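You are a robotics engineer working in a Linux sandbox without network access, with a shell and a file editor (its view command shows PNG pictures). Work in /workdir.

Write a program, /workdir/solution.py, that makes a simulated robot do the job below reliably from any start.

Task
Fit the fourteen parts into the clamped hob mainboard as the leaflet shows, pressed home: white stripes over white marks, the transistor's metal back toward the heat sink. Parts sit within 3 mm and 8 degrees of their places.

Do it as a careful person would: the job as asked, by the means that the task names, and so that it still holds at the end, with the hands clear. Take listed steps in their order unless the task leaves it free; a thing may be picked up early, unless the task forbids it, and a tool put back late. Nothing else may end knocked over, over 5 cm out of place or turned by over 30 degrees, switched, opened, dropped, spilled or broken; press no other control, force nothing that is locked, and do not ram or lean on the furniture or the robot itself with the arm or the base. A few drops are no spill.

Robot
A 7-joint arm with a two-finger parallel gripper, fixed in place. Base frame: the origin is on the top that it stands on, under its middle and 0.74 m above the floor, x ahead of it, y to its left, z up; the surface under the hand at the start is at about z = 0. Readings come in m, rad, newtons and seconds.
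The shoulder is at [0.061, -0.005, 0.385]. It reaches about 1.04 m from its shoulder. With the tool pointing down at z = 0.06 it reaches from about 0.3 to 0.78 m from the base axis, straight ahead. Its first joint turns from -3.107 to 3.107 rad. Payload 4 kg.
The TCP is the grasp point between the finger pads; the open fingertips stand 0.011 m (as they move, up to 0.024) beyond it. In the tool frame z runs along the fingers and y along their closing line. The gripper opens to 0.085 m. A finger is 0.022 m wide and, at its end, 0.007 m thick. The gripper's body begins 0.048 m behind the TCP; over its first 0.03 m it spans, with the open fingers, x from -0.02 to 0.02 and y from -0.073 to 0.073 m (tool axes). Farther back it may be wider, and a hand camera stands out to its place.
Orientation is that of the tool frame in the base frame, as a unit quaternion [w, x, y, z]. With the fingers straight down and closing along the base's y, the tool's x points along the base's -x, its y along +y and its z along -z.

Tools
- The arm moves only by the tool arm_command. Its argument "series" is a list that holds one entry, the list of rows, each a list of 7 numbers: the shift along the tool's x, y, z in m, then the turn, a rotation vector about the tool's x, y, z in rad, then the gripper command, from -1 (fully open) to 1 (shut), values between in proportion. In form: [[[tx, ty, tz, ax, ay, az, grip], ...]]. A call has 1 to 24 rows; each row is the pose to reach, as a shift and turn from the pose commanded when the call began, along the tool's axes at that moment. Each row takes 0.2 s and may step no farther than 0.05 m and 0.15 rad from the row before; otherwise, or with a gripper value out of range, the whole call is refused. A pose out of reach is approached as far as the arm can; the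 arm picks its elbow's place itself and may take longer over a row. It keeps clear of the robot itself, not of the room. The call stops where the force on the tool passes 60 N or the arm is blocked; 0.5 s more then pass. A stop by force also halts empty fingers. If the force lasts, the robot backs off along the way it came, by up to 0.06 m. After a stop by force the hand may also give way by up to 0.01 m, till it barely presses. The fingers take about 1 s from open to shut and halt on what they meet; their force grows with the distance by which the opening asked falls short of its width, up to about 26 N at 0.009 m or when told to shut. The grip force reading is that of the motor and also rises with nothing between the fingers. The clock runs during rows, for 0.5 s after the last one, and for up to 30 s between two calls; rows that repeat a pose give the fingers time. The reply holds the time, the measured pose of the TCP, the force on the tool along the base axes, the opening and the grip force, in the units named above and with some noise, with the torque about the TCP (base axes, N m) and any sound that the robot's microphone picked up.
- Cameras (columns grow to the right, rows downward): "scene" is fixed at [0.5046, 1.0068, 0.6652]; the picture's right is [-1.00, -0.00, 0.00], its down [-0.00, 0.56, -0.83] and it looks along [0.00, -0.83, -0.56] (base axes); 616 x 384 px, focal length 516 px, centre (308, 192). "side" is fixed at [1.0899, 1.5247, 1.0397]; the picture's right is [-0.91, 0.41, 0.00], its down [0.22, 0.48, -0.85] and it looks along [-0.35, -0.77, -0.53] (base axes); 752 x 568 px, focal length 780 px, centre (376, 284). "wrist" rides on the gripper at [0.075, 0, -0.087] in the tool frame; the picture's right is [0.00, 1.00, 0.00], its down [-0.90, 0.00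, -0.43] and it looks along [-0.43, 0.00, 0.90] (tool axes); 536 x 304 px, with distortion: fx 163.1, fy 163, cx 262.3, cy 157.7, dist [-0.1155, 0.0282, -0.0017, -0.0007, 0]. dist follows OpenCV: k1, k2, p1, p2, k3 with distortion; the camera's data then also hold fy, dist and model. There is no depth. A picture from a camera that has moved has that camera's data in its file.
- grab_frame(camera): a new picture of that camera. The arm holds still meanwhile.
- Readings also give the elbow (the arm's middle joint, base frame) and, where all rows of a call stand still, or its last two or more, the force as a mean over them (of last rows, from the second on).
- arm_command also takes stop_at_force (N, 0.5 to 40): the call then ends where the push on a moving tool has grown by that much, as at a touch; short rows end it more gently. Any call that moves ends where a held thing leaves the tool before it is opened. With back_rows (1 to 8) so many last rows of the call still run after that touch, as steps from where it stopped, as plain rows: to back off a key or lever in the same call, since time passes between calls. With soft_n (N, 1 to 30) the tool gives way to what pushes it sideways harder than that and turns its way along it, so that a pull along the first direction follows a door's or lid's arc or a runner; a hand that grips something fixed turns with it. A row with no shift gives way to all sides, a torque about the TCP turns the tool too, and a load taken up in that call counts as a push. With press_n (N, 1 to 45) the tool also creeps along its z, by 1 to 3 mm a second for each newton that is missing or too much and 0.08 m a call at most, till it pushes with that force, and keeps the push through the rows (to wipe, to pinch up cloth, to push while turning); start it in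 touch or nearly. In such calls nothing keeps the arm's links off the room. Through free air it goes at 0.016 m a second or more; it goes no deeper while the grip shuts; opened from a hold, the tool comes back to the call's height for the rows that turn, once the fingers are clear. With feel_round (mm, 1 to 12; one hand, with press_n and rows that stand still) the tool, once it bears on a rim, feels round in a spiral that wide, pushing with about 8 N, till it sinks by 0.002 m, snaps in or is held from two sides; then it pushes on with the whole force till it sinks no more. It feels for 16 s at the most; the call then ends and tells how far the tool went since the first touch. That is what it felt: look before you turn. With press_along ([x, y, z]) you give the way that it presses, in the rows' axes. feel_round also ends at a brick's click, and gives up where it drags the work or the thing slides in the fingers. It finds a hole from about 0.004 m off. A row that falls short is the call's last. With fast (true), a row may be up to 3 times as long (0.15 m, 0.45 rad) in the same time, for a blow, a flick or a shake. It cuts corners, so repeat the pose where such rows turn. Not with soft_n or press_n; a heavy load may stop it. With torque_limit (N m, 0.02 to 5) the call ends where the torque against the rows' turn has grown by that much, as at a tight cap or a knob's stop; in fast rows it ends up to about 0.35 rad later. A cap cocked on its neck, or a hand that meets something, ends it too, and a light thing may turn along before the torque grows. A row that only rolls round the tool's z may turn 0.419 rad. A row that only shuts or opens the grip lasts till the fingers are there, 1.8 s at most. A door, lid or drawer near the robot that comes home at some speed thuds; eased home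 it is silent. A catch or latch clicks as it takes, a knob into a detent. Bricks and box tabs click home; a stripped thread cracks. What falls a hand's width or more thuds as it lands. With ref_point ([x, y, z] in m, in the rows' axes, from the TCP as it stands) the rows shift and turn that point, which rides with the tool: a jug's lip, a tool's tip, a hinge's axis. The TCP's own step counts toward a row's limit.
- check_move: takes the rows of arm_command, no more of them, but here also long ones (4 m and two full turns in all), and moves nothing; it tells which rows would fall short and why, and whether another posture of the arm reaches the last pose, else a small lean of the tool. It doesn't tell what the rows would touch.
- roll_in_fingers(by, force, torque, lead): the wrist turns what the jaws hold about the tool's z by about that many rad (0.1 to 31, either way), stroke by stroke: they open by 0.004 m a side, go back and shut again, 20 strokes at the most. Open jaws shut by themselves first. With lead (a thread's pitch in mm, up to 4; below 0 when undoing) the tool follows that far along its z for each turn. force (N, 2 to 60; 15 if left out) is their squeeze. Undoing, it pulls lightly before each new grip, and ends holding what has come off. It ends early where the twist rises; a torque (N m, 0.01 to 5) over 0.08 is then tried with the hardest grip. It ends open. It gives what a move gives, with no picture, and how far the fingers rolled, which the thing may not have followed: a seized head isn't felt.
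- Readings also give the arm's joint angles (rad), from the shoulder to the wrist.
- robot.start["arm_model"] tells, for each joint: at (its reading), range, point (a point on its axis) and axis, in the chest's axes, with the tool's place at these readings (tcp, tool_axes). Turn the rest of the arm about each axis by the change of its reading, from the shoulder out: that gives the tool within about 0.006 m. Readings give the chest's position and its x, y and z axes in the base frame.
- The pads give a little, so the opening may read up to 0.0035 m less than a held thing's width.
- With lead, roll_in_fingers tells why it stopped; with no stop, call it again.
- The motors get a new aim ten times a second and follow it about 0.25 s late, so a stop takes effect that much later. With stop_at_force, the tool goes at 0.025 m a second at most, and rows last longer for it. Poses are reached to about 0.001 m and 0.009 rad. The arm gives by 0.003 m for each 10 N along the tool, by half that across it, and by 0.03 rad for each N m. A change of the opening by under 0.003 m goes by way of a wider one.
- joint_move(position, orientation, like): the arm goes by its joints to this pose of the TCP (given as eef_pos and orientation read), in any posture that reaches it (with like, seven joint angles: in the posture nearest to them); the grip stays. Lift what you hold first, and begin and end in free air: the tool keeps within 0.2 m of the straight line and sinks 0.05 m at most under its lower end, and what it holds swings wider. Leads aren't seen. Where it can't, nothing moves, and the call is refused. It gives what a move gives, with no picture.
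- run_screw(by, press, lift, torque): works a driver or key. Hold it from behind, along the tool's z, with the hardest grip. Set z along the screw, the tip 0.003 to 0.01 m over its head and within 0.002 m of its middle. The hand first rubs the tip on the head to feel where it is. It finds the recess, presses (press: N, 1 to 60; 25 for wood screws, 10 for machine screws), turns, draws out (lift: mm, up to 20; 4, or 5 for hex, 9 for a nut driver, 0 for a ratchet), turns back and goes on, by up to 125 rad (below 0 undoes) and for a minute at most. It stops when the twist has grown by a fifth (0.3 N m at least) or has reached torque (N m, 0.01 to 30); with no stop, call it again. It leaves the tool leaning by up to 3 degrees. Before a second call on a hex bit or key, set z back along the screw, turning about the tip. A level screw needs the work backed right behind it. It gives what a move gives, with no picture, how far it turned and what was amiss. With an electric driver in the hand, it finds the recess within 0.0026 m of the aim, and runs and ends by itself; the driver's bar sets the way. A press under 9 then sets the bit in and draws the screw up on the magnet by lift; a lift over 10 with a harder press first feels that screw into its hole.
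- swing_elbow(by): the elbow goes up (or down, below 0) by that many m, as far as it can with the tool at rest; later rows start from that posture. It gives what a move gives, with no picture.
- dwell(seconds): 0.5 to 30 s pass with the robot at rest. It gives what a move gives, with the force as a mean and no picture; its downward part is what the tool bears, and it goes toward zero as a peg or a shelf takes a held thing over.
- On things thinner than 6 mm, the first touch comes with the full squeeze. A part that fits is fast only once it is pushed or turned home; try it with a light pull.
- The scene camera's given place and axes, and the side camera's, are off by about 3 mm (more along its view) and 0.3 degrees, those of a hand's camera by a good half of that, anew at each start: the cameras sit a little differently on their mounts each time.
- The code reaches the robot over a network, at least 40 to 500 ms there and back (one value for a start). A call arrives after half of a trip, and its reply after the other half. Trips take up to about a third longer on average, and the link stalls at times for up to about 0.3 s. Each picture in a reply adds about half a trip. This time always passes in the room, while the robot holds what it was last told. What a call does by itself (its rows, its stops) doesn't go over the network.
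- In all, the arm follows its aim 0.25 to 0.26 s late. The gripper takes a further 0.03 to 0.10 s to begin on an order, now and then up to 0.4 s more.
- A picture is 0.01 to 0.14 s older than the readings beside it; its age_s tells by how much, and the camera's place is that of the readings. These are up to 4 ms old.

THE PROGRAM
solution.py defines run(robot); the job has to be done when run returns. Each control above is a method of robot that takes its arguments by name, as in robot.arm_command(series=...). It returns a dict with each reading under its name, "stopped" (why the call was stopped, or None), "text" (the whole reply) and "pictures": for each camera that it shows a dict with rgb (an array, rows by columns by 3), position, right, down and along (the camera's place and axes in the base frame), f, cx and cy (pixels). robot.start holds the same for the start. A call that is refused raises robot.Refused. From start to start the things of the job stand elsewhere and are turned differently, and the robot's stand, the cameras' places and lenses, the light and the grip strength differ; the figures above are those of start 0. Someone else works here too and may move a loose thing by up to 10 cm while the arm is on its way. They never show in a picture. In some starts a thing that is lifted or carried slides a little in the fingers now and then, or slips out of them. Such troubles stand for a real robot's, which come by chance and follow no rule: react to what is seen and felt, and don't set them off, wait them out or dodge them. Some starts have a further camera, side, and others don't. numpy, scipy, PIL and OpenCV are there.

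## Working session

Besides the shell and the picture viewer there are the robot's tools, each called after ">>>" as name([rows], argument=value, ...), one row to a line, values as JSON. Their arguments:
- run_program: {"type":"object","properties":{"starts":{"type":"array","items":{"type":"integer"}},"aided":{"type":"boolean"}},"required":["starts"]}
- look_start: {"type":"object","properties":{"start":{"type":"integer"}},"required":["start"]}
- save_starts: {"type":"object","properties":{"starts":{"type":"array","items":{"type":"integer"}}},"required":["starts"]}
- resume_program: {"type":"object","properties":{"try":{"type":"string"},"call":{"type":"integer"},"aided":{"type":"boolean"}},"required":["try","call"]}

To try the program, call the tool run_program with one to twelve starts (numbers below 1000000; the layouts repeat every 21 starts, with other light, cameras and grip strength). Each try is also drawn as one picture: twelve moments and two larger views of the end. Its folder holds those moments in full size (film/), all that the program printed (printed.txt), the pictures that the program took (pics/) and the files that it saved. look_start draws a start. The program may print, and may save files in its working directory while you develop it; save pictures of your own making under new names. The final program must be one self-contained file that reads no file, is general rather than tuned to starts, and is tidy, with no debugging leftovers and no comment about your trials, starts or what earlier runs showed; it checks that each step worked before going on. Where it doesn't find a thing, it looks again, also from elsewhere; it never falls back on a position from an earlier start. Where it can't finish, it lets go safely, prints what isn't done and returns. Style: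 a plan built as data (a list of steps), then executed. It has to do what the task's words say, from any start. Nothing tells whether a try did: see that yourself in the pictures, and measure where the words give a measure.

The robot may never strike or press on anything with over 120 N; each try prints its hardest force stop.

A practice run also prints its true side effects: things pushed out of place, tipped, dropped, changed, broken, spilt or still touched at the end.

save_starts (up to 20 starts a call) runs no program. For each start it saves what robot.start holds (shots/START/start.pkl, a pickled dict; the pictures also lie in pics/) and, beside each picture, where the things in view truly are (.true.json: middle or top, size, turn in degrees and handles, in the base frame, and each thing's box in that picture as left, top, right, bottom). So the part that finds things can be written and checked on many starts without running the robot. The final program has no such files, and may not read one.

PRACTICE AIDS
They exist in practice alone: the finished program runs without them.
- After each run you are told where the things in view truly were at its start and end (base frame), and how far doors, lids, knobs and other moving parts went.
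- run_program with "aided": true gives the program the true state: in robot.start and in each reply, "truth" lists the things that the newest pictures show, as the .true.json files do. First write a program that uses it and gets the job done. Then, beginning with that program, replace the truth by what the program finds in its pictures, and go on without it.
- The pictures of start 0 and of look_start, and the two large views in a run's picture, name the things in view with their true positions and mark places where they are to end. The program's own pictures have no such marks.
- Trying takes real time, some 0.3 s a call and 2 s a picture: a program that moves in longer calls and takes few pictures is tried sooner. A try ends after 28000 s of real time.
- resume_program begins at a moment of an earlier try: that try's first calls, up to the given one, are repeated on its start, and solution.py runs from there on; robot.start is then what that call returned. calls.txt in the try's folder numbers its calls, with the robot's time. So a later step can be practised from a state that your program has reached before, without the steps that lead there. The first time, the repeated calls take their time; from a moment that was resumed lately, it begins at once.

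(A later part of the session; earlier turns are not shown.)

```bash
cd /workdir && cat src/h_plan.py src/g_scene.py
```

```text
# ---------------------------------------------------------------- planning a part's next move

PLAY = 4 * MM
TIGHT_PLAY = 2 * MM
GRAZE = 0.9 * MM * Z  # the fingers may come this much nearer to what is under them
OVER_CLIPS = 10.2 * MM
STAGING_TIERS = (  # the hand's sideways rolls, the fingers' play, their clearance and the least spread of their contact
    ((0,), PLAY, 1.5 * MM, 1.5 * MM), ((0,), TIGHT_PLAY, 0.7 * MM, 0.8 * MM),
    ((8, -8, 15, -15, 22, -22), 2 * PLAY, 1.5 * MM, 1.2 * MM), ((0,), MM, -0.7 * MM, 0.6 * MM))
BARE_TABLE = Obstacles([])
FOAM_EDGE = Obstacles([(frame(at=0.1 * Y), (0.1, 0.1, FOAM_TOP))])


@dataclass
class Move:
    """A grip, the room that the fingers get on each side before they shut, and the part's pose then and at the end."""
    score: float
    grip: Grip
    play: float
    source: np.ndarray
    goal: np.ndarray


@dataclass
class Rest:
    """A way for a part to rest: its pose at a site, what stands round it there, and the moves that fit it from there."""
    pose: np.ndarray
    around: Obstacles
    exits: list
    worth: float


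class Planner:
    def __init__(self, scene, kinematics, part):
        self.scene, self.kinematics, self.part, self.obstacles = scene, kinematics, part, scene.obstacles([part])
        self.rests = {}

    def ease(self, pose, axes):
        """How well the arm reaches the part at this pose with these tool axes, and the place above it."""
        tool = pose @ frame(axes, self.part.middle - 0.015 * axes[:, 2])
        return min(self.kinematics.ease(tool), self.kinematics.ease(shifted(tool, 0.06 * Z)))

    def reaches(self, tool):
        return all(self.kinematics.postures(shifted(tool, height * Z)) for height in (0, 0.05))

    def doubt(self, axes):
        """A grip like one that has failed is tried last."""
        return 2.5 * sum(np.trace(axes.T @ other) > 2.85 for other in self.part.failed)

    def fittings(self, pose, around, reachable=True):
        """Moves from this pose straight to the seat, the best first."""
        part, options, moves = self.part, [], []
        for axes, _ in tool_axes(part, pose, (0,) if part.shape == 'rod' else (0, 15, -15, 30, -30, 45, -50, -56, -61, -65)):
            upright = 1 if part.shape == 'rod' else -axes[2, 2]
            for seat in self.scene.seats(part) if upright > np.cos(46 * DEG) and abs(axes[2, 1]) < 0.5 or part.shape == 'rod' else ():
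                if part.shape == 'rod':
                    seat = shifted(seat, Z * OVER_CLIPS) @ turned(frame(), X * np.arctan2(pose[2, 1], pose[2, 2]), part.middle)
                ease = min(self.ease(seat, axes), self.ease(pose, axes) if reachable else 1)
                if ease > 0.05:
                    options.append((3 * ease + 7 * upright - self.doubt(axes), axes, seat))
        for score, axes, seat in sorted(options, key=lambda option: -option[0]):
            if len(moves) < 6:
                grip = best_grip(part, axes, [(shifted(pose, GRAZE), around, PLAY, 1.5 * MM), (seat, self.obstacles, TIGHT_PLAY, 0.6 * MM)], 1.1 * MM)
                if grip and self.reaches(seat @ grip.hand) and (not reachable or self.reaches(pose @ grip.hand)):
                    moves.append(Move(score + grip.hold - 2 * (grip.width > 0.06), grip, PLAY, pose, seat))
        return sorted(moves, key=lambda move: -move.score)

    def slants(self):
        """The part's directions that may point up when it leans on a foam block's edge."""
        part = self.part
        angle = (58 if part.size[1] < 8 * MM else 42) * DEG
        return [np.array([0, side * np.cos(angle), np.sin(angle)]) for side in (1, -1)
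                if part.shape in ('box', 'ring') and not part.stands and part.size[2] * np.sin(angle) > FOAM_TOP + 2 * MM]

    def ways_to_rest(self, axis, on_side):
        """The part's directions that may point up when fingers closing along this axis set it down."""
        part, up = self.part, self.part.pose[2, :3]
        if part.shape == 'rod':
            return [unit(up * (0, 1, 1))]
        if part.shape == 'can':
            sides = tube_skin(1, [0], 8) if abs(axis[2]) > 0.5 else [np.cross(Z, axis), np.cross(axis, Z)]
        else:
            sides = [Y, -Y] + [X, -X] * int(part.shape == 'box' and (abs(up[0]) > 0.6 or part.size[1] > 0.01)) + self.slants()
        ends = [-Z] * int(part.shape == 'can' or not self.topples(up) and (up[2] < -0.6 or abs(up[0]) > 0.6)) + [Z] * int(part.stands and up[2] > 0.6)
        tipped = [unit(up * (1, 0, 1) + 0.6 * side * Y) for side in (1, -1) if self.topples(up)]
        return [way for way in [*sides, *ends * (not on_side)] if abs(way @ axis) < 0.1] + tipped

    def topples(self, up):
        """Tells whether the part, with this direction up, stands on a narrow side and falls flat once it is tipped."""
        part = self.part
        return part.shape in ('box', 'ring') and abs(up[1]) < 0.6 and up[2] < 0.25 and part.size[1] < 0.5 * np.abs(up * (1, 0, 1)) @ part.size

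    def rest(self, up):
        """The part set down with this direction up, on the bare table or leaning on an edge that runs along x."""
        part, R, propped = self.part, swing(up, Z), 0.3 < up[2] < 0.95
        pose = resting(part, (turn(np.pi * (propped and R[1, 2] < 0) * Z) @ R)[None], np.zeros(3), 0)[0]
        if propped:
            points = apply(pose, part.fine[0])
            pose = shifted(pose, -Y * points[points[:, 2] < FOAM_TOP, 1].max())
        around = FOAM_EDGE if propped else BARE_TABLE
        falls = abs(up[1]) > 0.3 and self.topples(up)
        exits = [] if falls else self.fittings(pose, around, False)
        leads_on = up[2] < -0.9 or up @ part.pose[2, :3] < 0.9 if part.shape == 'can' else (abs(up[1]) > 0.9 or falls) and bool(self.slants())
        worth = 0.5 * exits[0].score - 1.8 * propped - abs(up[0]) * (part.shape == 'box') if exits else -1.5 if leads_on else -4
        return Rest(pose, around, exits, worth - 2 * sum(up @ other > 0.95 for other in part.rested))

    def edges(self):
        """Free sites along the foam blocks' edges, with y pointing into the block."""
        scene, sites = self.scene, []
        for foam, quarter, along in itertools.product(scene.foams, range(4), (0, 0.025, -0.025, 0.045, -0.045)):
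            out = FOAM_SIZE[1 - quarter % 2] / 2
            site = foam.pose @ frame(turn(quarter * 90 * DEG * Z)) @ frame(at=(along, -out, -FOAM_TOP))
            room = scene.obstacles([self.part, foam]).distances(apply(site, [(0, -0.012, 0.01), (0, 0.012, 0.025)])).min()
            if room > self.part.radius + 0.012 and scene.on_table(site[:3, 3], 0.07):
                sites.append(site)
        return sites

    def spots(self):
        """Free places on the table, the best first."""
        points = Sheet(self.scene.floor(), (0.96, 0.66), 0.03).points.reshape(-1, 3)
        room = self.obstacles.distances(points + 0.01 * Z).min(0) - self.part.radius
        reach = np.linalg.norm(points[:, :2] - self.kinematics.shoulder[:2], axis=1)
        cost = (np.linalg.norm(points - self.scene.seats(self.part)[0][:3, 3], axis=1) + 0.3 * np.linalg.norm(points - self.part.pose[:3, 3], axis=1)
                - 6 * np.minimum(room, 0.05) + 2 * np.maximum(np.abs(reach - 0.5) - 0.1, 0))
        order = np.argsort(cost)
        return points[order][(self.scene.on_table(points, 0.1) & (room > 0.015))[order]][:40]

    def setting_down(self, grip, rest):
        """The best free place for this way of resting, from which one of its exits can be taken."""
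        def room(pose, grip):
            tool = pose @ grip.hand
            tool = shifted(tool, (3 + 7 * abs(tool[2, 1])) * MM * Z)
            return self.obstacles.shortfall(tool, [min(grip.width + 0.02, STROKE)], 3 * MM, 6 * MM) <= 0

        found = []
        groups = [self.edges()] if rest.around is FOAM_EDGE else [[frame(turn(yaw * DEG * Z), spot) for yaw in range(0, 360, 30)] for spot in self.spots()]
        for number, sites in enumerate(groups):
            for pose in (site @ rest.pose for site in sites):
                ease = self.ease(pose, grip.hand[:3, :3])
                if ease > 0.15 and room(pose, grip):
                    distance, turning = gap(pose, self.part.pose)
                    onward = [move.score + 5 * after for move in rest.exits[:4]
                              if (after := self.ease(pose, move.grip.hand[:3, :3])) > 0.15 and room(pose, move.grip)]
                    if onward or not rest.exits:
                        found.append((3 * ease + max(onward, default=0) - 0.15 * turning - distance - 0.03 * number, pose))
            if found and number >= 9:
                break
        return max(found, key=lambda item: item[0])[1] if found else None

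    def shifts(self, on_side, rolls):
        """Ways to take the part up and lay it down, the best first; a hand rolled sideways tips the part as it shuts."""
        part, options = self.part, []
        for (axes, tilt), roll in itertools.product(tool_axes(part, part.pose, (0, 15, -15, 30, -30, 42, -42, -50, -58)), rolls):
            source = turned(part.pose, roll * DEG * np.cross(Z, part.pose[:3, :3] @ axes[:, 1]), apply(part.pose, part.middle))
            ease = self.ease(source, axes)
            for up in self.ways_to_rest(axes[:, 1], on_side) if ease > 0 else ():
                lean = np.arccos(np.clip(-axes[:, 2] @ up, -1, 1))
                if lean < 59 * DEG:
                    key = tuple(up.round(1))
                    rest = self.rests[key] = self.rests.get(key) or self.rest(up)
                    cost = (tilt * DEG) ** 2 + lean ** 2 + 0.2 * abs(roll) + 2.5 * abs(axes[2, 1]) + self.doubt(axes)
                    options.append((rest.worth + 3 * ease - cost, axes, source, rest))
        return sorted(options, key=lambda option: -option[0])

    def staging(self, on_side=False):
        """The best move that sets the part down elsewhere, so that it can be fitted from there."""
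        for worth, (rolls, play, clear, least) in itertools.product((-3, -np.inf), STAGING_TIERS):
            grips, counts = [], collections.Counter()
            for score, axes, source, rest in self.shifts(on_side, rolls):
                if len(grips) < 12 and counts[id(rest)] < 5 and rest.worth > worth:
                    places = [(shifted(source, GRAZE * clear / (1.5 * MM)), self.obstacles, play, clear), (rest.pose, rest.around, PLAY, MM)]
                    grip = best_grip(self.part, axes, places, least)
                    if grip and self.reaches(source @ grip.hand):
                        grips.append((score + 0.7 * grip.hold - 2 * (grip.width > 0.06), grip, source, rest))
                        counts[id(rest)] += 1
            for score, grip, source, rest in sorted(grips, key=lambda item: -item[0]):
                goal = self.setting_down(grip, rest)
                if goal is not None:
                    return Move(score, grip, play, source, goal)
        return None

    def pushing(self):
        """A tool pose beside the part, and a shift by which the shut fingertips push it from there toward more room."""
        part, obstacles, options = self.part, self.obstacles, []
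        middle, skin, tips = apply(part.pose, part.middle), apply(part.pose, part.skin), finger_points(0)
        low, high, tips = skin[:, 2].min(), skin[:, 2].max(), tips[tips[:, 2] > fingertip(0) - 0.02]
        ring = np.vstack([tube_skin(part.radius + room, [low + 5 * MM]) for room in (0, 0.006, 0.012)]) + middle * (1, 1, 0)
        for way, reach in itertools.product(tube_skin(1, [0], 16) @ self.scene.board.pose[:3, :3].T, (0.012, 0.025, 0.04, 0.06)):
            path = np.linspace(0 * way, reach * way, 7)
            squeeze = [-obstacles.distances(skin + shift + MM * Z).min() for shift in path]
            gain = (obstacles.distances(ring + path[-1]).min(0) > 0).mean() - reach - 60 * max(max(squeeze) - max(squeeze[0], 0), 0)
            for quarter, lean, aside in lattice(range(4), (0, 16, -16, 32, -32), (0, 6, -6)):
                axes = np.stack([way, np.cross(way, Z), -Z], 1)
                R = turn(quarter * 90 * DEG * Z) @ axes @ turn(lean * DEG * Y)
                behind = ((skin - middle) @ way).min() - (tips @ R.T @ way).max() - 3 * MM
                at = middle + axes @ (behind, aside * MM - fingertip(0) * R[:, 2] @ axes[:, 1], 0)
                cost = 0.005 * abs(lean) + 0.01 * abs(aside) + self.doubt(part.pose[:3, :3].T @ R)
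                options.append((gain - cost, frame(R, (*at[:2], -(tips @ R[2]).min())), path))
        for _, tool, path in sorted(options, key=lambda option: -option[0]):
            for start in (shifted(tool, height * Z) for height in np.arange(low + 1.5 * MM, high - 2.5 * MM, 3 * MM)):
                if all(obstacles.shortfall(shifted(start, shift), [0], 0.7 * MM, 4 * MM) <= 0 for shift in path[[0, 6, 3, 1, 5]]):
                    if self.reaches(start) and self.reaches(shifted(start, path[-1])):
                        return start, path[-1] + 5 * MM * unit(path[-1])
                    break
        return None

    def pressing(self, seat, start):
        """The tool's pose with the shut fingertips on top of the part at this seat, and the point that bears on it."""
        part, options = self.part, []
        for yaw, lean in lattice((90, -90, 0, 180), (0, 8, -8, 16, -16, 26, -26)):
            axes = turn(yaw * DEG * Z) @ DOWNWARD @ turn(lean * DEG * Y)
            tip = np.array([-np.sign(axes[2, 0].round(3)) * PAD / 2 * (part.shape in ('box', 'can')), 0, fingertip(0)])
            tool = seat @ frame(axes, part.size[2] * Z - axes @ tip)
            lack = self.obstacles.shortfall(tool, [0], 1.2 * MM, 5 * MM)
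            ease = min(self.kinematics.ease(tool), self.kinematics.ease(shifted(tool, 0.04 * Z)), 0.2)
            cost = 0.004 * abs(lean) + 0.05 * (yaw in (0, 180)) + 300 * max(lack, 0) + 0.005 * gap(tool, start)[1]
            options.append((ease - cost, tool, tip))
        return max(options, key=lambda option: option[0])[1:]


# ---------------------------------------------------------------- what stands where

WORKPLACE = (1.5, 0.9)
UNSEEN_HEIGHT = 0.09  # a thin, shiny top doesn't show, so unknown things count as this tall
BOUNDLESS_TABLE = Thing([block('table', 4000, 4000, -30, 0)], frame())
COME_IN_FOAM = ('transistor', 'rectifier', 'control card')
SEARCH_ORDER = ('yellow capacitor', 'blue can', 'purple can', 'ring choke', 'transformer', 'heat sink', 'control card',
                'black capacitor', 'grey capacitor', 'rectifier', 'relay', 'transistor', 'buzzer', 'fuse')


class Scene:
    def __init__(self):
        self.parts, self.clutter, self.foreign = parts_list(), [], []
        self.table, self.green = BOUNDLESS_TABLE, np.zeros((0, 3))
        self.board = Thing(board_solids())
        self.foams, self.tall = [], [Thing(stand_solids(), frame())]

    def things(self, but=()):
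        """All that stands on the table, as far as its place is known."""
        return [thing for thing in (self.board, *self.foams, *self.tall, *self.parts) if thing.pose is not None and thing not in but]

    def obstacles(self, but=()):
        return Obstacles([box for thing in self.things(but) for box in thing.boxes()] + self.clutter)

    def floor(self, height=0.0):
        """The board's frame, at this height over the table."""
        return frame(self.board.pose[:3, :3], (*self.board.pose[:2, 3], height))

    def seats(self, part):
        return [self.board.pose @ frame(turn(angle * DEG * Z), part.seat) for angle in part.turns]

    def loose(self):
        return [part for part in self.parts if not part.fitted]

    def loose_near(self, pose, part, within):
        """The other loose parts that come this close to the part at this pose, the nearest first."""
        box = Obstacles([(pose @ frame(at=part.middle), part.size / 2)])
        others = [(box.distances(apply(other.pose, other.skin)).min(), other) for other in self.loose()
                  if other is not part and other.pose is not None]
        return [other for room, other in sorted(others, key=lambda item: item[0]) if room < within]

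    def ground(self, points, but=None):
        """The height of what a thing would rest on at these points."""
        heights = np.zeros(points.shape[:-1])
        fitted = [part for part in self.parts if part.fitted and part is not but]
        for pose, half in self.board.boxes()[:2] + [thing.boxes()[0] for thing in self.foams + fitted]:
            heights[(np.abs(apply(inverse(pose), points)[..., :2]) < half[:2]).all(-1)] = pose[2, 3] + half[2]
        return heights

    def in_foam(self, part):
        """Tells whether the part stands with its pins in a foam block."""
        return part.pose[2, 2] > 0.9 and np.allclose((part.pose[2, 3], self.ground(part.pose[:3, 3])), FOAM_TOP, atol=PIN / 2)

    def edge_holding(self, part):
        """The direction into the foam block in whose edge the part's pins stick, if they do."""
        for foam in self.foams if part.pose[2, 2] > 0.95 and len(part.pins) else ():
            x, y, z = apply(inverse(foam.pose), part.pose[:3, 3])
            beyond = np.abs((x, y)) - FOAM_SIZE / 2
            if abs(z) < PIN / 2 and abs(beyond.max()) < np.abs(part.pins).max() + 4 * MM:
                return -foam.pose[:3, beyond.argmax()] * np.sign((x, y)[beyond.argmax()])
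        return None

    def on_table(self, points, margin=0.0):
        top = self.table.solids[0]
        return (apply(inverse(self.table.pose), points)[..., :2] @ top.out.T < top.offsets[:-2] - margin).all(-1)

    def map_out(self, pictures):
        """Find the table's outline, the wall, the leaflet and the foam blocks; tells whether all are there."""
        if not pictures:
            return False
        unhidden = [np.float32(picture.render([BOUNDLESS_TABLE, self.tall[0]])[1] == 'table') for picture in pictures]

        def shows(points, paint):
            seen = np.array([np.where(picture.sample(points, mask) > 0.99, likeness(picture.sample(points), paint) > 1.5, np.nan)
                             for picture, mask in zip(pictures, unhidden)])
            return np.nansum(seen, 0), np.isfinite(seen).sum(0)

        def pink(points):
            count, views = shows(points, 'pink')
            return (2 * count - views) / np.maximum(views, 1)

        def covered(points):
            count, views = shows(points, 'table')
            return np.where(count > 0, -1, (views > 0) * self.on_table(points))

        sheet = Sheet(self.floor(), WORKPLACE, 5 * MM)
        green = cv2.morphologyEx(np.uint8(shows(sheet.points, 'table')[0] > 0), cv2.MORPH_OPEN, np.ones((9, 9)))
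        if not green.any():
            return False
        self.green = np.vstack([self.green, sheet.place(cv2.convexHull(cv2.findNonZero(green))[:, 0])])
        outline = cv2.approxPolyDP(cv2.convexHull(np.float32(apply(inverse(sheet.pose), self.green)[:, :2])), 0.01, True)[:, 0]
        self.table = Thing([Solid('table', outline / MM, -30, 0)], self.floor())
        self.foams = [Thing(foam_solids(), pose) for vote, pose in find_rectangles(pink, self.floor(FOAM_TOP), WORKPLACE, FOAM_SIZE, 3) if vote > 0.55]
        vote, foot = find_rectangles(covered, self.floor() @ frame(at=0.25 * Y), (1.0, 0.5), LEAFLET_FOOT, 1, np.arange(-30, 31, 5) * DEG)[0]
        face = foot @ frame(turn(-LEAFLET_SLANT * X), -Y * LEAFLET_FOOT[1] / 2)
        behind = max(outline[:, 1].max(), apply(inverse(self.floor()), foot[:3, 3])[1] + LEAFLET_FOOT[1] / 2)
        wall = Thing([block('any', 3000, 100, 0, 900, y=behind / MM + 50)], self.floor())
        self.tall[1:] = [wall, Thing(leaflet_solids(), face)]
        debug('map', round(vote, 2), apply(inverse(self.floor()), foot[:3, 3]), len(self.foams))
        return vote > 0.4 and len(self.foams) == 2

    def judge(self, part, place, pictures, count=3, thorough=True):
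        """The part's pose near this place as the pictures show it, or None if they don't show the place."""
        views = views_of(part, place, pictures, [self.table, *self.things([part])], count)
        levels = np.unique(self.ground(place + np.vstack([0 * Z, tube_skin(part.radius / 2, [0], 8)]), part))
        return estimate(part, place, views, levels, self.obstacles([part]), thorough) if views else None

    def match(self, part, pose, pictures):
        """How well the pictures agree with the part at this pose, or None if they don't show it."""
        views = views_of(part, apply(pose, part.middle), pictures, [self.table, *self.things([part])], 3)
        tallies = [view.tally(pose[None], view.shown(pose, part.fine)) for view in views]
        return sum((value * cover).sum() for value, cover in tallies) / (sum(cover.sum() for _, cover in tallies) + 1) if views else None

    def spot(self, pictures, parts, least=0.1, around=None, span=WORKPLACE, rises=(5,)):
        """Give a rough pose to those of these parts that the pictures show where nothing known stands."""
        sheet = Sheet(self.floor() if around is None else frame(at=around * (1, 1, 0)), span, 2.5 * MM)
        ground = self.ground(sheet.points)
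        points = np.vstack([np.dstack([sheet.points[..., :2], ground + rise * MM]) for rise in rises])
        shares, total = dict.fromkeys(PAINTS, 0), 3
        for picture in pictures:
            depth, paints = picture.render([self.table, *self.things()])
            rays = picture.pose[:3, 3] - points
            distance = np.linalg.norm(rays, axis=-1)
            weight = np.float32((picture.sample(points, depth * (paints != 'any')) > distance - 5 * MM) * rays[..., 2] / distance ** 3)
            for paint, purity in purities(picture.rgb, backdrop(picture.rgb, paints)).items():
                shares[paint] += weight * np.nan_to_num(picture.sample(points, purity))
            total += weight
        layers = points.reshape(-1, *ground.shape, 3)
        near = 1 / (1 + (np.maximum(np.linalg.norm(layers[0] - self.board.pose[:3, 3], axis=-1) - 0.4, 0) / 0.1) ** 2)
        room = Obstacles([box for thing in self.tall for box in thing.boxes()]).distances(layers[0].reshape(-1, 3)).min(0)
        near *= np.clip(room.reshape(ground.shape) / (12 * MM), 0, 1)
        in_foam = cv2.erode(np.uint8(np.abs(ground - FOAM_TOP) < MM), np.ones((11, 11)))
        for part in sorted(parts, key=lambda part: SEARCH_ORDER.index(part.name)):
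            prior = near * (1 + 1.5 * in_foam * (part.name in COME_IN_FOAM and not part.handled))
            for place in part.missed:
                prior = prior * np.where(np.linalg.norm((layers[0] - place)[..., :2], axis=-1) < part.radius + 5 * MM, 0.4, 1)
            evidence = sum(shares[paint] for paint in part.telling) / total
            self.pick_out(part, pictures, sheet, layers, evidence.reshape(-1, *ground.shape), prior, least)

    def pick_out(self, part, pictures, sheet, layers, evidence, prior, least):
        """Put the part on that patch of its colour which it fits best; the evidence is given at layers of points."""
        inner, outer = np.prod(np.sort(part.size)[1:]) ** 0.5 / 4 / sheet.cell, 1.3 * part.radius / sheet.cell
        votes = prior * [cv2.GaussianBlur(layer, (0, 0), inner) - cv2.GaussianBlur(layer, (0, 0), outer) for layer in evidence]
        heights, votes = votes.argmax(0), votes.max(0)
        for other in self.loose():
            if other.pose is not None:
                cells = sheet.cells(apply(inverse(sheet.pose) @ other.pose, other.hull))
                cv2.fillConvexPoly(votes, cv2.convexHull(np.int32(cells.round())), 0)
        cells = [cell for vote, cell in sheet.peaks(votes, part.radius + 5 * MM, 7) if vote > max(least / 2, 0.3 * votes.max())]
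        if part.lost_at is not None:
            cells.append(np.unravel_index(np.linalg.norm(sheet.points - part.lost_at, axis=-1).argmin(), votes.shape)[::-1])
        found = []
        for x, y in cells:
            place = layers[heights[y, x], y, x]
            place = np.r_[place[:2], max(place[2], layers[0, y, x, 2] - 5 * MM + part.size.min() / 2)]
            foreign = Obstacles(self.foreign).distances(place[None]).min(initial=1) < 3 * MM
            guess = None if foreign and part.confirmed or not votes[y, x] else self.judge(part, place, pictures, thorough=False)
            if guess and guess.fit > least and guess.match > 2 * least - 0.3:
                found.append((prior[y, x] * guess.merit * (0.4 if foreign else 1), guess, votes[y, x]))
        debug('spot', part.name, [(round(float(v), 2), round(g.match, 2), round(float(r), 2), round(g.fit, 2), apply(inverse(self.floor()), g.pose[:3, 3]).round(3).tolist()) for r, g, v in found])
        if found:
            part.pose = max(found, key=lambda item: item[0])[1].pose

    def confirm(self, part):
        """The part has been made out from close by, so whatever stands there is not foreign to the job."""
        part.confirmed, part.lost_at = True, None
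        self.foreign = [box for box in self.foreign if np.linalg.norm((box[0] - part.pose)[:2, 3]) > part.radius + 0.015]

    def mistaken(self, part, guess, pictures):
        """Tells whether another loose part explains the pictures clearly better than this guess; it is then put there."""
        place, part.pose = apply(guess.pose, part.middle), None
        for other in self.loose():
            if other is not part and 0.6 < other.radius / part.radius < 1.7:
                rival = self.judge(other, place, pictures, thorough=False)
                if rival and rival.match > max(guess.match + 0.1, 0.4) and rival.merit > max(guess.merit, 0.25) \
                        and np.linalg.norm(apply(rival.pose, other.middle) - place) < 0.6 * other.radius:
                    other.pose = rival.pose
                    return True
        part.pose = guess.pose
        return False

    def find_clutter(self, pictures):
        """Box in whatever else stands about: columns that look strange and that no picture sees through."""
        sheet, sights = Sheet(self.floor(), WORKPLACE, 5 * MM), []
        for picture in pictures:
            depth, paints = picture.render([self.table, *self.things()])
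            strange = np.uint8(backdrop(picture.rgb, paints) < 1)
            plain = 1 - cv2.dilate(strange | np.uint8(paints == 'any'), np.ones((4, 4)))
            sights.append((picture, depth * plain, cv2.dilate(cv2.erode(strange, np.ones((2, 2))), np.ones((5, 5)))))
        ground = self.ground(sheet.points)
        known = Obstacles([box for thing in self.things(self.foams) for box in thing.boxes()])
        room = np.array([known.distances(row).min(0) for row in np.dstack([sheet.points[..., :2], ground + 5 * MM])])
        standing, heights = self.on_table(sheet.points, 0.03) & (room > 12 * MM), np.zeros(ground.shape)
        for rise in np.arange(5, 120, 10) * MM:
            points = np.dstack([sheet.points[..., :2], ground + rise])
            through = sum(picture.sample(points, depth) > np.linalg.norm(points - picture.pose[:3, 3], axis=-1)
                          for picture, depth, _ in sights)
            odd = sum(picture.sample(points, strange) > 0.5 for picture, _, strange in sights)
            standing &= (through == 0) & (odd > (rise < 0.01))
            heights[standing] = ground[standing] + (rise + 10 * MM if rise < 0.11 else 0.3)
        raised = cv2.erode(np.uint8(ground > 0), np.ones((5, 5))) > 0
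        bare = cv2.erode(np.uint8(ground == 0), np.ones((5, 5))) > 0
        _, labels, stats, _ = cv2.connectedComponentsWithStats(np.uint8(bare & (heights > 0)))
        heights = np.where((labels > 0) & (stats[labels, cv2.CC_STAT_AREA] > 4), np.maximum(heights, UNSEEN_HEIGHT), heights * raised)
        self.clutter = []
        for row, line in enumerate(heights.reshape(len(heights) // 2, 2, -1, 2).max((1, 3))):
            for height, run in itertools.groupby(range(len(line)), line.__getitem__):
                if height:
                    run = list(run)
                    middle = sheet.place((run[0] + run[-1] + 0.5, 2 * row + 0.5)) + Z * height / 2
                    self.clutter.append((frame(sheet.pose[:3, :3], middle), np.array([len(run) * sheet.cell, sheet.cell, height / 2])))
```

```bash
cd /workdir && cat src/f_sight.py src/d_world.py; cat dev/dbg.py dev/tail.py dev/w.sh
```

```text
# ---------------------------------------------------------------- finding a part's pose in pictures

FLAT, LEANING, PERCHED = range(3)  # a part lies on a level, touches one, or rests on other things


def backdrop(colours, paints):
    """The likeness of these colours to the paints that are expected there or close by."""
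    likely = np.zeros(paints.shape, np.float32)
    for paint in np.unique(paints):
        near = cv2.dilate((paints == paint).astype(np.uint8), np.ones((4, 4)))
        likely = np.maximum(likely, near * likeness(colours, paint) * (8 if paint in ('any', 'mirror') else 1))
    return likely + 2 * STRAY


class View:
    """What one picture says about a part near a place: for each of its paints, how much each pixel speaks for it."""

    def __init__(self, picture, part, place, others):
        self.picture, self.part, self.eye = picture, part, picture.pose[:3, 3]
        ball = picture.project(place + (part.radius + 15 * MM) * 0.85 * lattice(*[(-1, 0, 1)] * 3))
        self.low = np.maximum(ball[ball[:, 0] > -100].min(0).astype(int), 0)
        high = ball.max(0).astype(int)
        self.window = np.s_[self.low[1]:high[1], self.low[0]:high[0]]
        self.depth, paints = picture.render(others, self.window)
        colours = picture.rgb[self.window]
        behind = backdrop(colours, paints)
        self.purity, self.strange = purities(colours, behind), 1 / (1 + (behind / 1.5) ** 2)
        level = np.log(colours + 25)
        glint = cv2.morphologyEx(level.min(-1), cv2.MORPH_TOPHAT, cv2.getStructuringElement(cv2.MORPH_ELLIPSE, (7, 7)))
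        glint = np.tanh((glint - 0.1) / 0.2)
        slope = np.sqrt(sum((np.gradient(level, axis=axis) ** 2).mean(-1) for axis in (0, 1)))
        edge = np.log(0.3 + slope / 0.06)
        marks = {'pin': 5 * glint, 'ridge': 3 * glint, 'edge': edge, 'print': 1 + edge, 'any': 0 * edge,
                 'mirror': np.maximum(contrast(likeness(colours, 'metal'), behind + 3 * likeness(colours, 'black')), 0)}
        layers = [marks[paint] if paint in marks else contrast(likeness(colours, paint), behind) for paint in part.paints]
        self.height = len(colours) + 2
        self.evidence = np.vstack([np.pad(layer, ((0, 2), (0, 0))) for layer in layers]).astype(np.float32)

    def shown(self, pose, surface):
        """The patches of the part's surface that it doesn't hide itself."""
        eye = apply(inverse(pose), self.eye).astype(np.float32)
        points, areas, paints = surface
        facing = np.flatnonzero(((eye - points) * areas).sum(1) > -0.1 * np.linalg.norm(eye) * np.linalg.norm(areas, axis=1))
        rays = points[facing] + 0.03 * MM * areas[facing] / np.linalg.norm(areas[facing], axis=1, keepdims=True) - eye
        hits = self.part.cast(eye, rays).min(0)
        keep = facing[(hits > 0.999) | ((rays * areas[facing]).sum(1) > 0)]
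        return points[keep].T, areas[keep].T, paints[keep]

    def tally(self, poses, shown):
        """For each pose and patch: the evidence at its pixel, and how many pixels it covers in plain sight."""
        points, areas, paints = shown
        local = (inverse(self.picture.pose) @ poses).astype(np.float32)
        x, y, z = np.moveaxis(local[:, :3, :3] @ points + local[:, :3, 3:], 1, 0)
        eyes = -np.einsum('kij,ki->kj', local[:, :3, :3], local[:, :3, 3])
        distance = np.sqrt(x * x + y * y + z * z)
        cover = np.maximum(eyes @ areas - (points * areas).sum(0), 0) / distance ** 3 * self.picture.focal[0] ** 2
        columns, rows = (np.float32(value - low) for value, low in zip(self.picture.pixels(x, y, z), self.low))
        cover *= cv2.remap(self.depth, columns, rows, cv2.INTER_NEAREST) > distance - 2 * MM
        return cv2.remap(self.evidence, columns, rows + np.float32(paints * self.height), cv2.INTER_LINEAR), cover

    def agreement(self, pose):
        """The pixels that bear out the part at this pose, and those that it would cover or leave unexplained round it."""
        depth, paints = self.picture.render([Thing(self.part.solids, pose)], self.window)
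        covered = depth < self.depth
        core = covered & np.isin(paints, list(PAINTS))
        scale = self.picture.focal[0] / np.linalg.norm(self.eye - apply(pose, self.part.middle))
        away = cv2.distanceTransform(np.uint8(~covered), cv2.DIST_L2, 3)
        borne = sum(self.purity[paint][core & (paints == paint)].sum() for paint in np.unique(paints[core]))
        shine = self.purity['metal'][covered & (paints == 'mirror')].sum()
        return borne + shine, shine + core.sum() + self.strange[(away > 1.5) & (away < 1.5 + 7 * MM * scale)].sum() + 15


def views_of(part, place, pictures, others, count):
    """Views from those pictures that show the place best."""
    def blur(picture):
        pixel = picture.project(place)
        if not (12 < pixel[0] < picture.rgb.shape[1] - 12 and 12 < pixel[1] < picture.rgb.shape[0] - 12):
            return np.inf
        x, y = pixel.astype(int)
        distance = np.linalg.norm(picture.pose[:3, 3] - place)
        depth = picture.render(others, np.s_[y - 4:y + 5:2, x - 4:x + 5:2])[0]
        return distance / picture.focal[0] if (depth > distance - 0.012).mean() > 0.5 else np.inf

    ranked = sorted(((blur(picture), i) for i, picture in enumerate(pictures)))
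    return [View(pictures[i], part, place, others) for size, i in ranked[:count] if size < min(3 * ranked[0][0], 4 * MM)]


def resting(part, turns, places, level):
    """The part turned in these ways, with its middle at these places, or over them with its lowest point on a level."""
    poses = np.tile(np.eye(4), (len(turns), 1, 1))
    poses[:, :3, :3], poses[:, :3, 3] = turns, places - turns @ part.middle
    if level is not None:
        poses[:, 2, 3] = level - (turns[:, 2] @ part.hull.T).min(1)
    return poses


def climb(part, pose, views, surface, free, strides):
    """Improve the pose as far as it is free; gives its score and the pose."""
    def scores(steps):
        spins, rolls = (Rotation.from_rotvec(way / part.radius).as_matrix() for way in (steps[:, 3:6], steps[:, 6:] * 3 * Z))
        poses = resting(part, spins @ pose[:3, :3] @ rolls, apply(pose, part.middle) + steps[:, :3], level)
        return poses, sum(np.einsum('kn,kn->k', *view.tally(poses, patches)) for view, patches in zip(views, shown))

    level = None if free == PERCHED else apply(pose, part.hull)[:, 2].min()
    for number, stride in enumerate(strides):
        if number % 4 == 0 or number == len(strides) - 1:
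            shown = [view.shown(pose, surface) for view in views]
        ways = [0, 1, 5] + ([], [3, 4], [2, 3, 4])[free] + [6] * bool(part.shape == 'can' and abs(pose[2, 2]) < 0.9)
        axes = np.eye(7)[ways] * stride * MM
        _, (here, *around) = scores(np.vstack([0 * axes[:1], axes, -axes]))
        ahead, back = np.reshape(around, (2, -1))
        best = np.clip((ahead - back) / 2 / np.maximum(2 * here - ahead - back, np.abs(ahead - back).max() / 3 + 1e-6), -1.5, 1.5)
        poses, values = scores(np.outer((0, 0.5, 1, 2), best @ axes))
        pose = poses[values.argmax()]
    return values.max(), pose


def difference(part, A, B):
    """The angle between two poses, but for turns that leave the part as it was."""
    if part.shape == 'rod':
        return np.arccos(min(abs(A[:3, 0] @ B[:3, 0]), 1))
    relative = A[:3, :3].T @ B[:3, :3]
    return min(np.arccos(np.clip((np.trace(turn(angle * DEG * Z) @ relative) - 1) / 2, -1, 1)) for angle in part.turns)


def lean_of(part, pose):
    """By how much the pose is off the nearest way of lying on a level surface."""
    up = pose[2, :3]
    if part.shape == 'rod':
        return np.arcsin(min(abs(up[0]), 1))
    if part.shape == 'can':
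        return min(abs(np.arccos(np.clip(up[2], -1, 1)) - np.arccos(rest[2])) for rest in part.rests)
    return np.arccos(min(1, max(turn(angle * DEG * Z) @ rest @ up for rest in part.rests for angle in part.turns)))


def distinct(part, found, count, angle=25 * DEG):
    """The best of these (score, pose, free) that differ from one another."""
    kept = []
    for item in sorted(found, key=lambda item: -item[0]):
        if len(kept) < count and all(difference(part, item[1], other[1]) > angle or item[2] != other[2] for other in kept):
            kept.append(item)
    return kept


def seeds(part, place, levels, frees):
    """Ways in which the part may rest near the place, as (pose, free)."""
    found = []
    for level, up in itertools.product([*levels] + [None] * (PERCHED in frees), part.rests):
        span = 180 if part.shape == 'rod' or abs(up[2]) > 0.99 and 180 in part.turns else 360
        turns = np.array([turn(yaw * DEG * Z) @ swing(up, Z) for yaw in range(0, span, 30)])
        found += [(pose, PERCHED if level is None else FLAT) for pose in resting(part, turns, place, level)]
        if up[2] > 0.99 and level and len(part.pins):
            found += [(pose, FLAT) for pose in resting(part, turns, place, level - PIN)]
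    turns = Rotation.random(150, random_state=0).as_matrix()
    return found + [(pose, free) for free in frees for pose in resting(part, turns, place, min(levels) if free == LEANING else None)]


def fit_of(pose, views):
    """From 0 to about 0.7: how well the part at this pose accounts for what the views show."""
    borne, claimed = np.sum([view.agreement(pose) for view in views], 0)
    return borne / claimed


@dataclass
class Estimate:
    pose: np.ndarray
    fit: float
    match: float
    lead: float
    leaning: bool

    @property
    def merit(self):
        return self.fit * (self.match + 0.3)


def estimate(part, place, views, levels, obstacles, thorough=True):
    """The pose that explains the views best, the share of it that matches, and its lead over other poses."""
    def room(pose):
        return obstacles.distances(apply(pose, part.skin[part.skin[:, 2] >= 0])).min(initial=1) / MM

    def improve(items, surface, strides, count):
        better = []
        for _, pose, free in items:
            score, pose = climb(part, pose, views, surface, free, strides)
            doubt = 0.02 * max(-room(pose) - 2.5, 0) + free * (0.04 + min(0.03 * max(room(pose) - 2, 0), 0.15))
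            doubt += 0.15 * (pose[2, 2] < -0.9 and part.size[1] < 6 * MM)
            over = apply(pose, part.hull)[:, 2].min() - levels
            unlike_flat = lean_of(part, pose) > 6 * DEG or np.abs(over).min() > 2.5 * MM
            if free == FLAT or unlike_flat and over.max() > -2 * MM:
                better.append((score - doubt * abs(score), pose, free))
        return distinct(part, better, count)

    crowded = obstacles.distances(place[None]).min() < part.radius + 8 * MM
    frees = [LEANING] * bool(crowded and thorough) + [PERCHED] * bool(crowded and part.handled)
    starts = [(*climb(part, pose, views[:3], part.coarse, FLAT, (3,)), free) for pose, free in seeds(part, place, levels, frees)]
    found = [item for free, count in enumerate((30, 14, 14) if thorough else (8, 0, 6))
             for item in distinct(part, [item for item in starts if item[2] == free], count, 15 * DEG)]
    found += [(0, part.pose, free) for free in frees if thorough and part.pose is not None]
    found = improve(found, part.coarse, (3, 2, 2, 1), 12 + 6 * (PERCHED in frees) if thorough else 2)
    hops = [(0, pose @ frame(at=X * way * part.size[0] / 12), free) for _, pose, free in found[:2] for way in (-1, 1)]
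    found = improve(found + hops * ('ridge' in part.paints), part.fine, (1.5, 1, 1, 0.5, 0.5), 6)
    if thorough:
        freed = [(0, pose, other) for _, pose, free in found[:2] for other in {LEANING, *frees} if other > free]
        found = improve(found + freed, part.fine, (1, 1, 0.7, 0.5, 0.3, 0.3), 8)
    if not found:
        return None
    score, pose, free = found[0]
    cover = sum(view.tally(pose[None], view.shown(pose, part.fine))[1].sum() for view in views)
    rival = max([other[0] for other in found if difference(part, pose, other[1]) > 25 * DEG], default=0)
    return Estimate(pose, fit_of(pose, views) / max(-room(pose) / 5, 1), score / (cover + 1), (score - rival) / (cover + 1), free != FLAT)

# ---------------------------------------------------------------- keeping clear, and choosing grips

PAD = 22 * MM
HAND = np.vstack([box_skin((-20, -38, -100), (20, 38, -48), 13), tube_skin(39, (-100, -120, -140)),
                  tube_skin(48, np.arange(-160, -350, -30)), box_skin((-56, -19, -124), (-33, 19, -83), 13),
                  box_skin((40, -46, -173), (83, 46, -144), 23),
                  [(x, y, z) for x, z in ((62, -93), (74, -88), (86, -83), (98, -107), (74, -118), (50, -110))
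                   for y in (-14, 0, 14)]]) * MM
FINGER = np.vstack([lattice(np.linspace(-11, 11, 7), (0, 3.3, 6.7), (0, -4, -9, -16, -26, -37)),
                    lattice((-7.5, 0, 7.5), (10, 13.7), (-6.5, -12, -18, -25, -32)),
                    [(x, y, z) for x in (-17, -6, 6, 17) for y, z in ((8, -39), (17, -39), (24, -43), (31, -48),
                                                                     (36, -56), (36, -70), (36, -85))]]) * MM


def finger_points(width):
    points = FINGER + [0, width / 2, fingertip(width)]
    return np.vstack([points, points * [1, -1, 1]])


class Obstacles:
    """The table and a set of boxes, each given as its pose and half size."""

    def __init__(self, boxes):
        self.table = 0.0
        self.back = np.array([inverse(T) for T, _ in boxes]).reshape(-1, 4, 4)
        self.half = np.array([half for _, half in boxes]).reshape(-1, 3)

    def distances(self, points, which=slice(None)):
        back = self.back[which]
        over = np.abs(points @ back[:, :3, :3].transpose(0, 2, 1) + back[:, None, :3, 3]) - self.half[which, None]
        return np.sqrt((np.maximum(over, 0) ** 2).sum(-1)) + np.minimum(over.max(-1), 0)

    def clearance(self, points, enough=0.03, tall_factor=1):
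        """How far these points are from everything; the distances from tall things count so many times."""
        middle = (points.min(0) + points.max(0)) / 2
        near = self.distances(middle[None])[:, 0] < np.linalg.norm(points.max(0) - middle) + enough
        distances = self.distances(points, near).min(1) * np.where(self.half[near, 2] > 0.1, tall_factor, 1)
        return min(enough, points[:, 2].min() - self.table, distances.min(initial=1))

    def shortfall(self, T, widths, fingers, body):
        """By how much the hand at T lacks these clearances at these openings; at most zero if it is clear."""
        lack = fingers - self.clearance(apply(T, np.vstack([finger_points(w) for w in widths])), fingers + 0.01)
        return max(lack, body - self.clearance(apply(T, HAND), body + 0.01))

    def above(self, T, points, margin):
        """The pose raised until these points of the tool have this much room."""
        while T[2, 3] < 0.5 and (lack := margin - self.clearance(apply(T, points), margin + 0.01, 2)) > 0:
            T = shifted(T, Z * max(lack, 2 * MM))
        return T


@dataclass
class Grip:
    """The tool's pose in the part's frame."""
    hand: np.ndarray
    width: float
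    hold: float


def contact_patch(part, axis):
    """Points of the part's middle section that pads closing along this axis would bear on, and the width there."""
    x, y, z = (np.linspace(-s / 2, s / 2, int(s / (1.3 * MM)) + 2) for s in part.size)
    line = np.linspace(-0.7, 0.7, 2) * MM
    if part.shape == 'can' and abs(axis[2]) < 0.5:
        return part.middle + lattice(line, z) @ np.stack([np.cross(Z, axis), Z]), part.size[0]
    if part.shape == 'rod':
        return part.middle + lattice(line, x) @ np.stack([np.cross(X, axis), X]), part.size[1]
    along = np.argmax(np.abs(axis))
    points = lattice(*[[0] if i == along else values for i, values in enumerate((x, y, z))])
    if part.shape == 'ring' and along == 0:
        points = lattice([0], y, (part.size[2] - part.size[0]) / 2 + np.linspace(-2, 2, 4) * MM)
    if along == 2:
        return part.middle - Z * PIN / 2 + points, part.size[2] + PIN
    return part.middle + points, part.size[along]


def closing_axes(part, pose):
    """Directions in the part's frame along which the fingers may close, as it lies."""
    up = pose[2, :3]
    if part.shape == 'rod':
        return [unit(np.cross(X, up))]
    if part.shape == 'can' and abs(up[2]) < 0.95:
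        return [unit(np.cross(Z, up))] + [Z] * int(abs(up[2]) < 0.3)
    if part.shape == 'can':
        return [turn(angle * Z) @ X for angle in np.arange(0, 180, 30) * DEG]
    return [axis for axis in (X, Y, Z) if abs(axis @ up) < 0.62]


def best_grip(part, axes, places, least):
    """The firmest grip with these tool axes that is clear at each place (pose, obstacles, play, clearance)."""
    patch, width = contact_patch(part, axes[:, 1])
    flat, across = (patch - part.middle) @ axes[:, [0, 2]], (patch[0] - part.middle) @ axes[:, 1]
    step = 1.0 * MM
    span = np.abs(flat[:, 0]).max() + 8 * MM
    tips = lattice(np.arange(-int(span / step), int(span / step) + 1) * step,
                   np.arange(flat[:, 1].min() + 2 * MM, min(flat[:, 1].max() + 6 * MM, flat[:, 1].min() + 0.03), step))
    inside = np.minimum(PAD / 2 - np.abs(flat[:, 0] - tips[:, :1]), tips[:, 1:] - flat[:, 1])
    cover = np.clip(inside / (2 * MM), 0, 1)
    weight = cover.sum(1) + 1e-9
    centre = cover @ flat / weight[:, None]
    spread = np.sqrt(np.maximum(cover @ (flat ** 2).sum(1) / weight - (centre ** 2).sum(1), 0))
    lever = np.linalg.norm((centre @ axes[:, [0, 2]].T)[:, :2], axis=1)
    hold = 5 * np.tanh(spread / (5 * MM)) - 0.12 * lever / MM - 0.03 * np.abs(centre[:, 0] - tips[:, 0]) / MM
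    hold -= 0.02 * (tips[:, 1] - flat[:, 1].min()) / MM
    hold[spread < least] = -np.inf
    while np.isfinite(hold.max()):
        i = np.argmax(hold)
        hand = frame(axes, part.middle + axes @ [tips[i, 0], across, tips[i, 1] - fingertip(width)])
        for pose, obstacles, play, clear in places:
            lack = obstacles.shortfall(pose @ hand, (width, min(width + 2 * play, STROKE)), clear, clear + 4 * MM)
            if lack > 0:
                hold[np.linalg.norm(tips - tips[i], axis=1) < max(lack, step / 2)] = -np.inf
                break
        else:
            return Grip(hand, width, hold[i])
    return None


def tool_axes(part, pose, tilts):
    """Tool axes in the part's frame for each way to close on it, with the fingers tilted by these angles."""
    for axis in closing_axes(part, pose):
        down = unit(axis * (axis @ pose[2, :3]) - pose[2, :3])
        for y, tilt in itertools.product((axis, -axis), tilts):
            z = turn(tilt * DEG * y) @ down
            yield np.stack([np.cross(y, z), y, z], 1), tilt

import pickle, time, sys, traceback
np.set_printoptions(precision=4,suppress=True,linewidth=200,legacy='1.25')
LOG=[]; NOTES=[]; TRUTH={}
DBG=open('debug.txt','w')
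def debug(*a): print('#%d'%len(LOG),*a,file=DBG,flush=True)
TN={'heat sink':'heat sink','transistor':'power transistor','rectifier':'rectifier module','black capacitor':'black film capacitor','ring choke':'ring choke','transformer':'small transformer','grey capacitor':'grey film capacitor','control card':'control card','relay':'white relay','yellow capacitor':'yellow film capacitor','fuse':'ceramic fuse','buzzer':'buzzer','purple can':'purple can capacitor','blue can':'blue can capacitor'}
def pose_text(scene,part,T): L=inverse(scene.floor())@T; return 'at %s up %s yaw %d'%((apply(L,part.middle)*1000).round(1).tolist(),L[2,:3].round(2).tolist(),np.arctan2(L[1,0],L[0,0])/DEG)
def truth_off(scene,part):
    t=TRUTH.get(TN[part.name]); return 0 if t is None else np.linalg.norm(apply(part.pose,part.centre)-t['centre'])
def truth_text(scene,part,T):
    t=TRUTH.get(TN[part.name])
    if t is None: return ''
    return 'ERR %s dyaw %d tilt %d/%d'%(((apply(T,part.centre)-t['centre'])*1000).round(1).tolist(),(np.arctan2(T[1,0],T[0,0])/DEG-t['yaw']+90)%360-90,np.arccos(np.clip(T[2,2],-1,1))/DEG,t['tilt'])
def tag(p,job): p.call=len(LOG); p.meta=(len(LOG),job.arm.pose.copy(),job.arm.width); return p
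def note(kind,job,part,pictures):
    s=job.scene
    NOTES.append(dict(kind=kind,handled=bool(part and part.handled),around=part and part.lost_at,call=len(LOG),part=part and part.name,pics=[p.meta for p in pictures],gains=job.gains,mount=job.mount,board=s.board.pose,table=(s.table.solids[0].outline,s.table.pose),foams=[f.pose for f in s.foams],tall=[t.pose for t in s.tall],wall=s.tall[1].centre,clutter=s.clutter,poses={p.name:(p.pose,p.fitted) for p in s.parts},truth=dict(TRUTH)))
class Rec:
    def __init__(s,robot):
        s.r=robot; s.start=robot.start; s.Refused=robot.Refused
        for t in s.start.get('truth',[]): TRUTH[t['name']]=t
    def __getattr__(s,name):
        def f(**k):
            if len(LOG)>1500: raise RuntimeError('watchdog')
            try: r=getattr(s.r,name)(**k)
            except s.Refused as e: LOG.append((name,k,{})); debug('REFUSED',name,e); raise
            LOG.append((name,k,{a:b for a,b in r.items() if a!='pictures'}))
            for t in r.get('truth',[]): TRUTH[t['name']]=t
            if r.get('stopped') and 'stop_at_force' not in k: debug('STOP',r['stopped'],r['force'])
            if r.get('heard') and r['heard']!='snap': debug('HEARD',r['heard'])
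            return r
        return f

def inhand(job,part,held):
    if 'Fake' in str(type(job.robot)): return
    TRUTH.pop(TN[part.name],None); p=job.picture(); T=job.arm.pose@held; t=TRUTH.get(TN[part.name])
    note('inhand',job,part,[p]); NOTES[-1]['held']=held
    if t is not None:
        a=unit(job.arm.pose[:3,1]*(1,1,0)); M=np.c_[a,np.cross(Z,a),Z]
        debug('inhand',part.name,((t['centre']-apply(T,part.centre))*1000@M).round(1),'dyaw',round((t['yaw']-np.arctan2(T[1,0],T[0,0])/DEG+90)%180-90),'tilt',t['tilt'],'toolz',(job.arm.pose[:3,2]@M).round(1),'match',job.scene.match(part,T,[p]))

_run=run
def run(robot):
    t0=time.time()
    try: _run(Rec(robot))
    except Exception: traceback.print_exc(file=sys.stdout); traceback.print_exc(file=DBG)
    finally:
        pickle.dump((LOG,NOTES),open('log.pkl','wb')); print('cpu',round(time.process_time()),'wall',round(time.time()-t0),'calls',len(LOG))
#!/bin/bash
# w.sh RUN PART : the log lines of a part's attempts
awk -v p="$2" '/=====/{on=index($0,"===== "p)>0} on{print}' /workdir/runs/$1/debug.txt | grep -v "travel\|=====\| map \| spot \|descend\|slide\|it sank\|NOWAY\|DETOUR\|${3:-zzzz}" | sed -E "s/stopped in row [0-9]+: the force on the tool changed.*/touch/; s/; the commanded pose is now the measured one//; s/([0-9]\.[0-9]{3})[0-9]+/\1/g; s/ None$//; s/, /,/g; s/  +/ /g; s/-?0\.0([],])/0\1/g; s/\.0([],])/\1/g; s/\{'name.*'centre': //; s/'size.*'yaw'/yaw/; s/'//g; s/ $2//; s/TROUBLE/!!/" | cut -c1-190
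```

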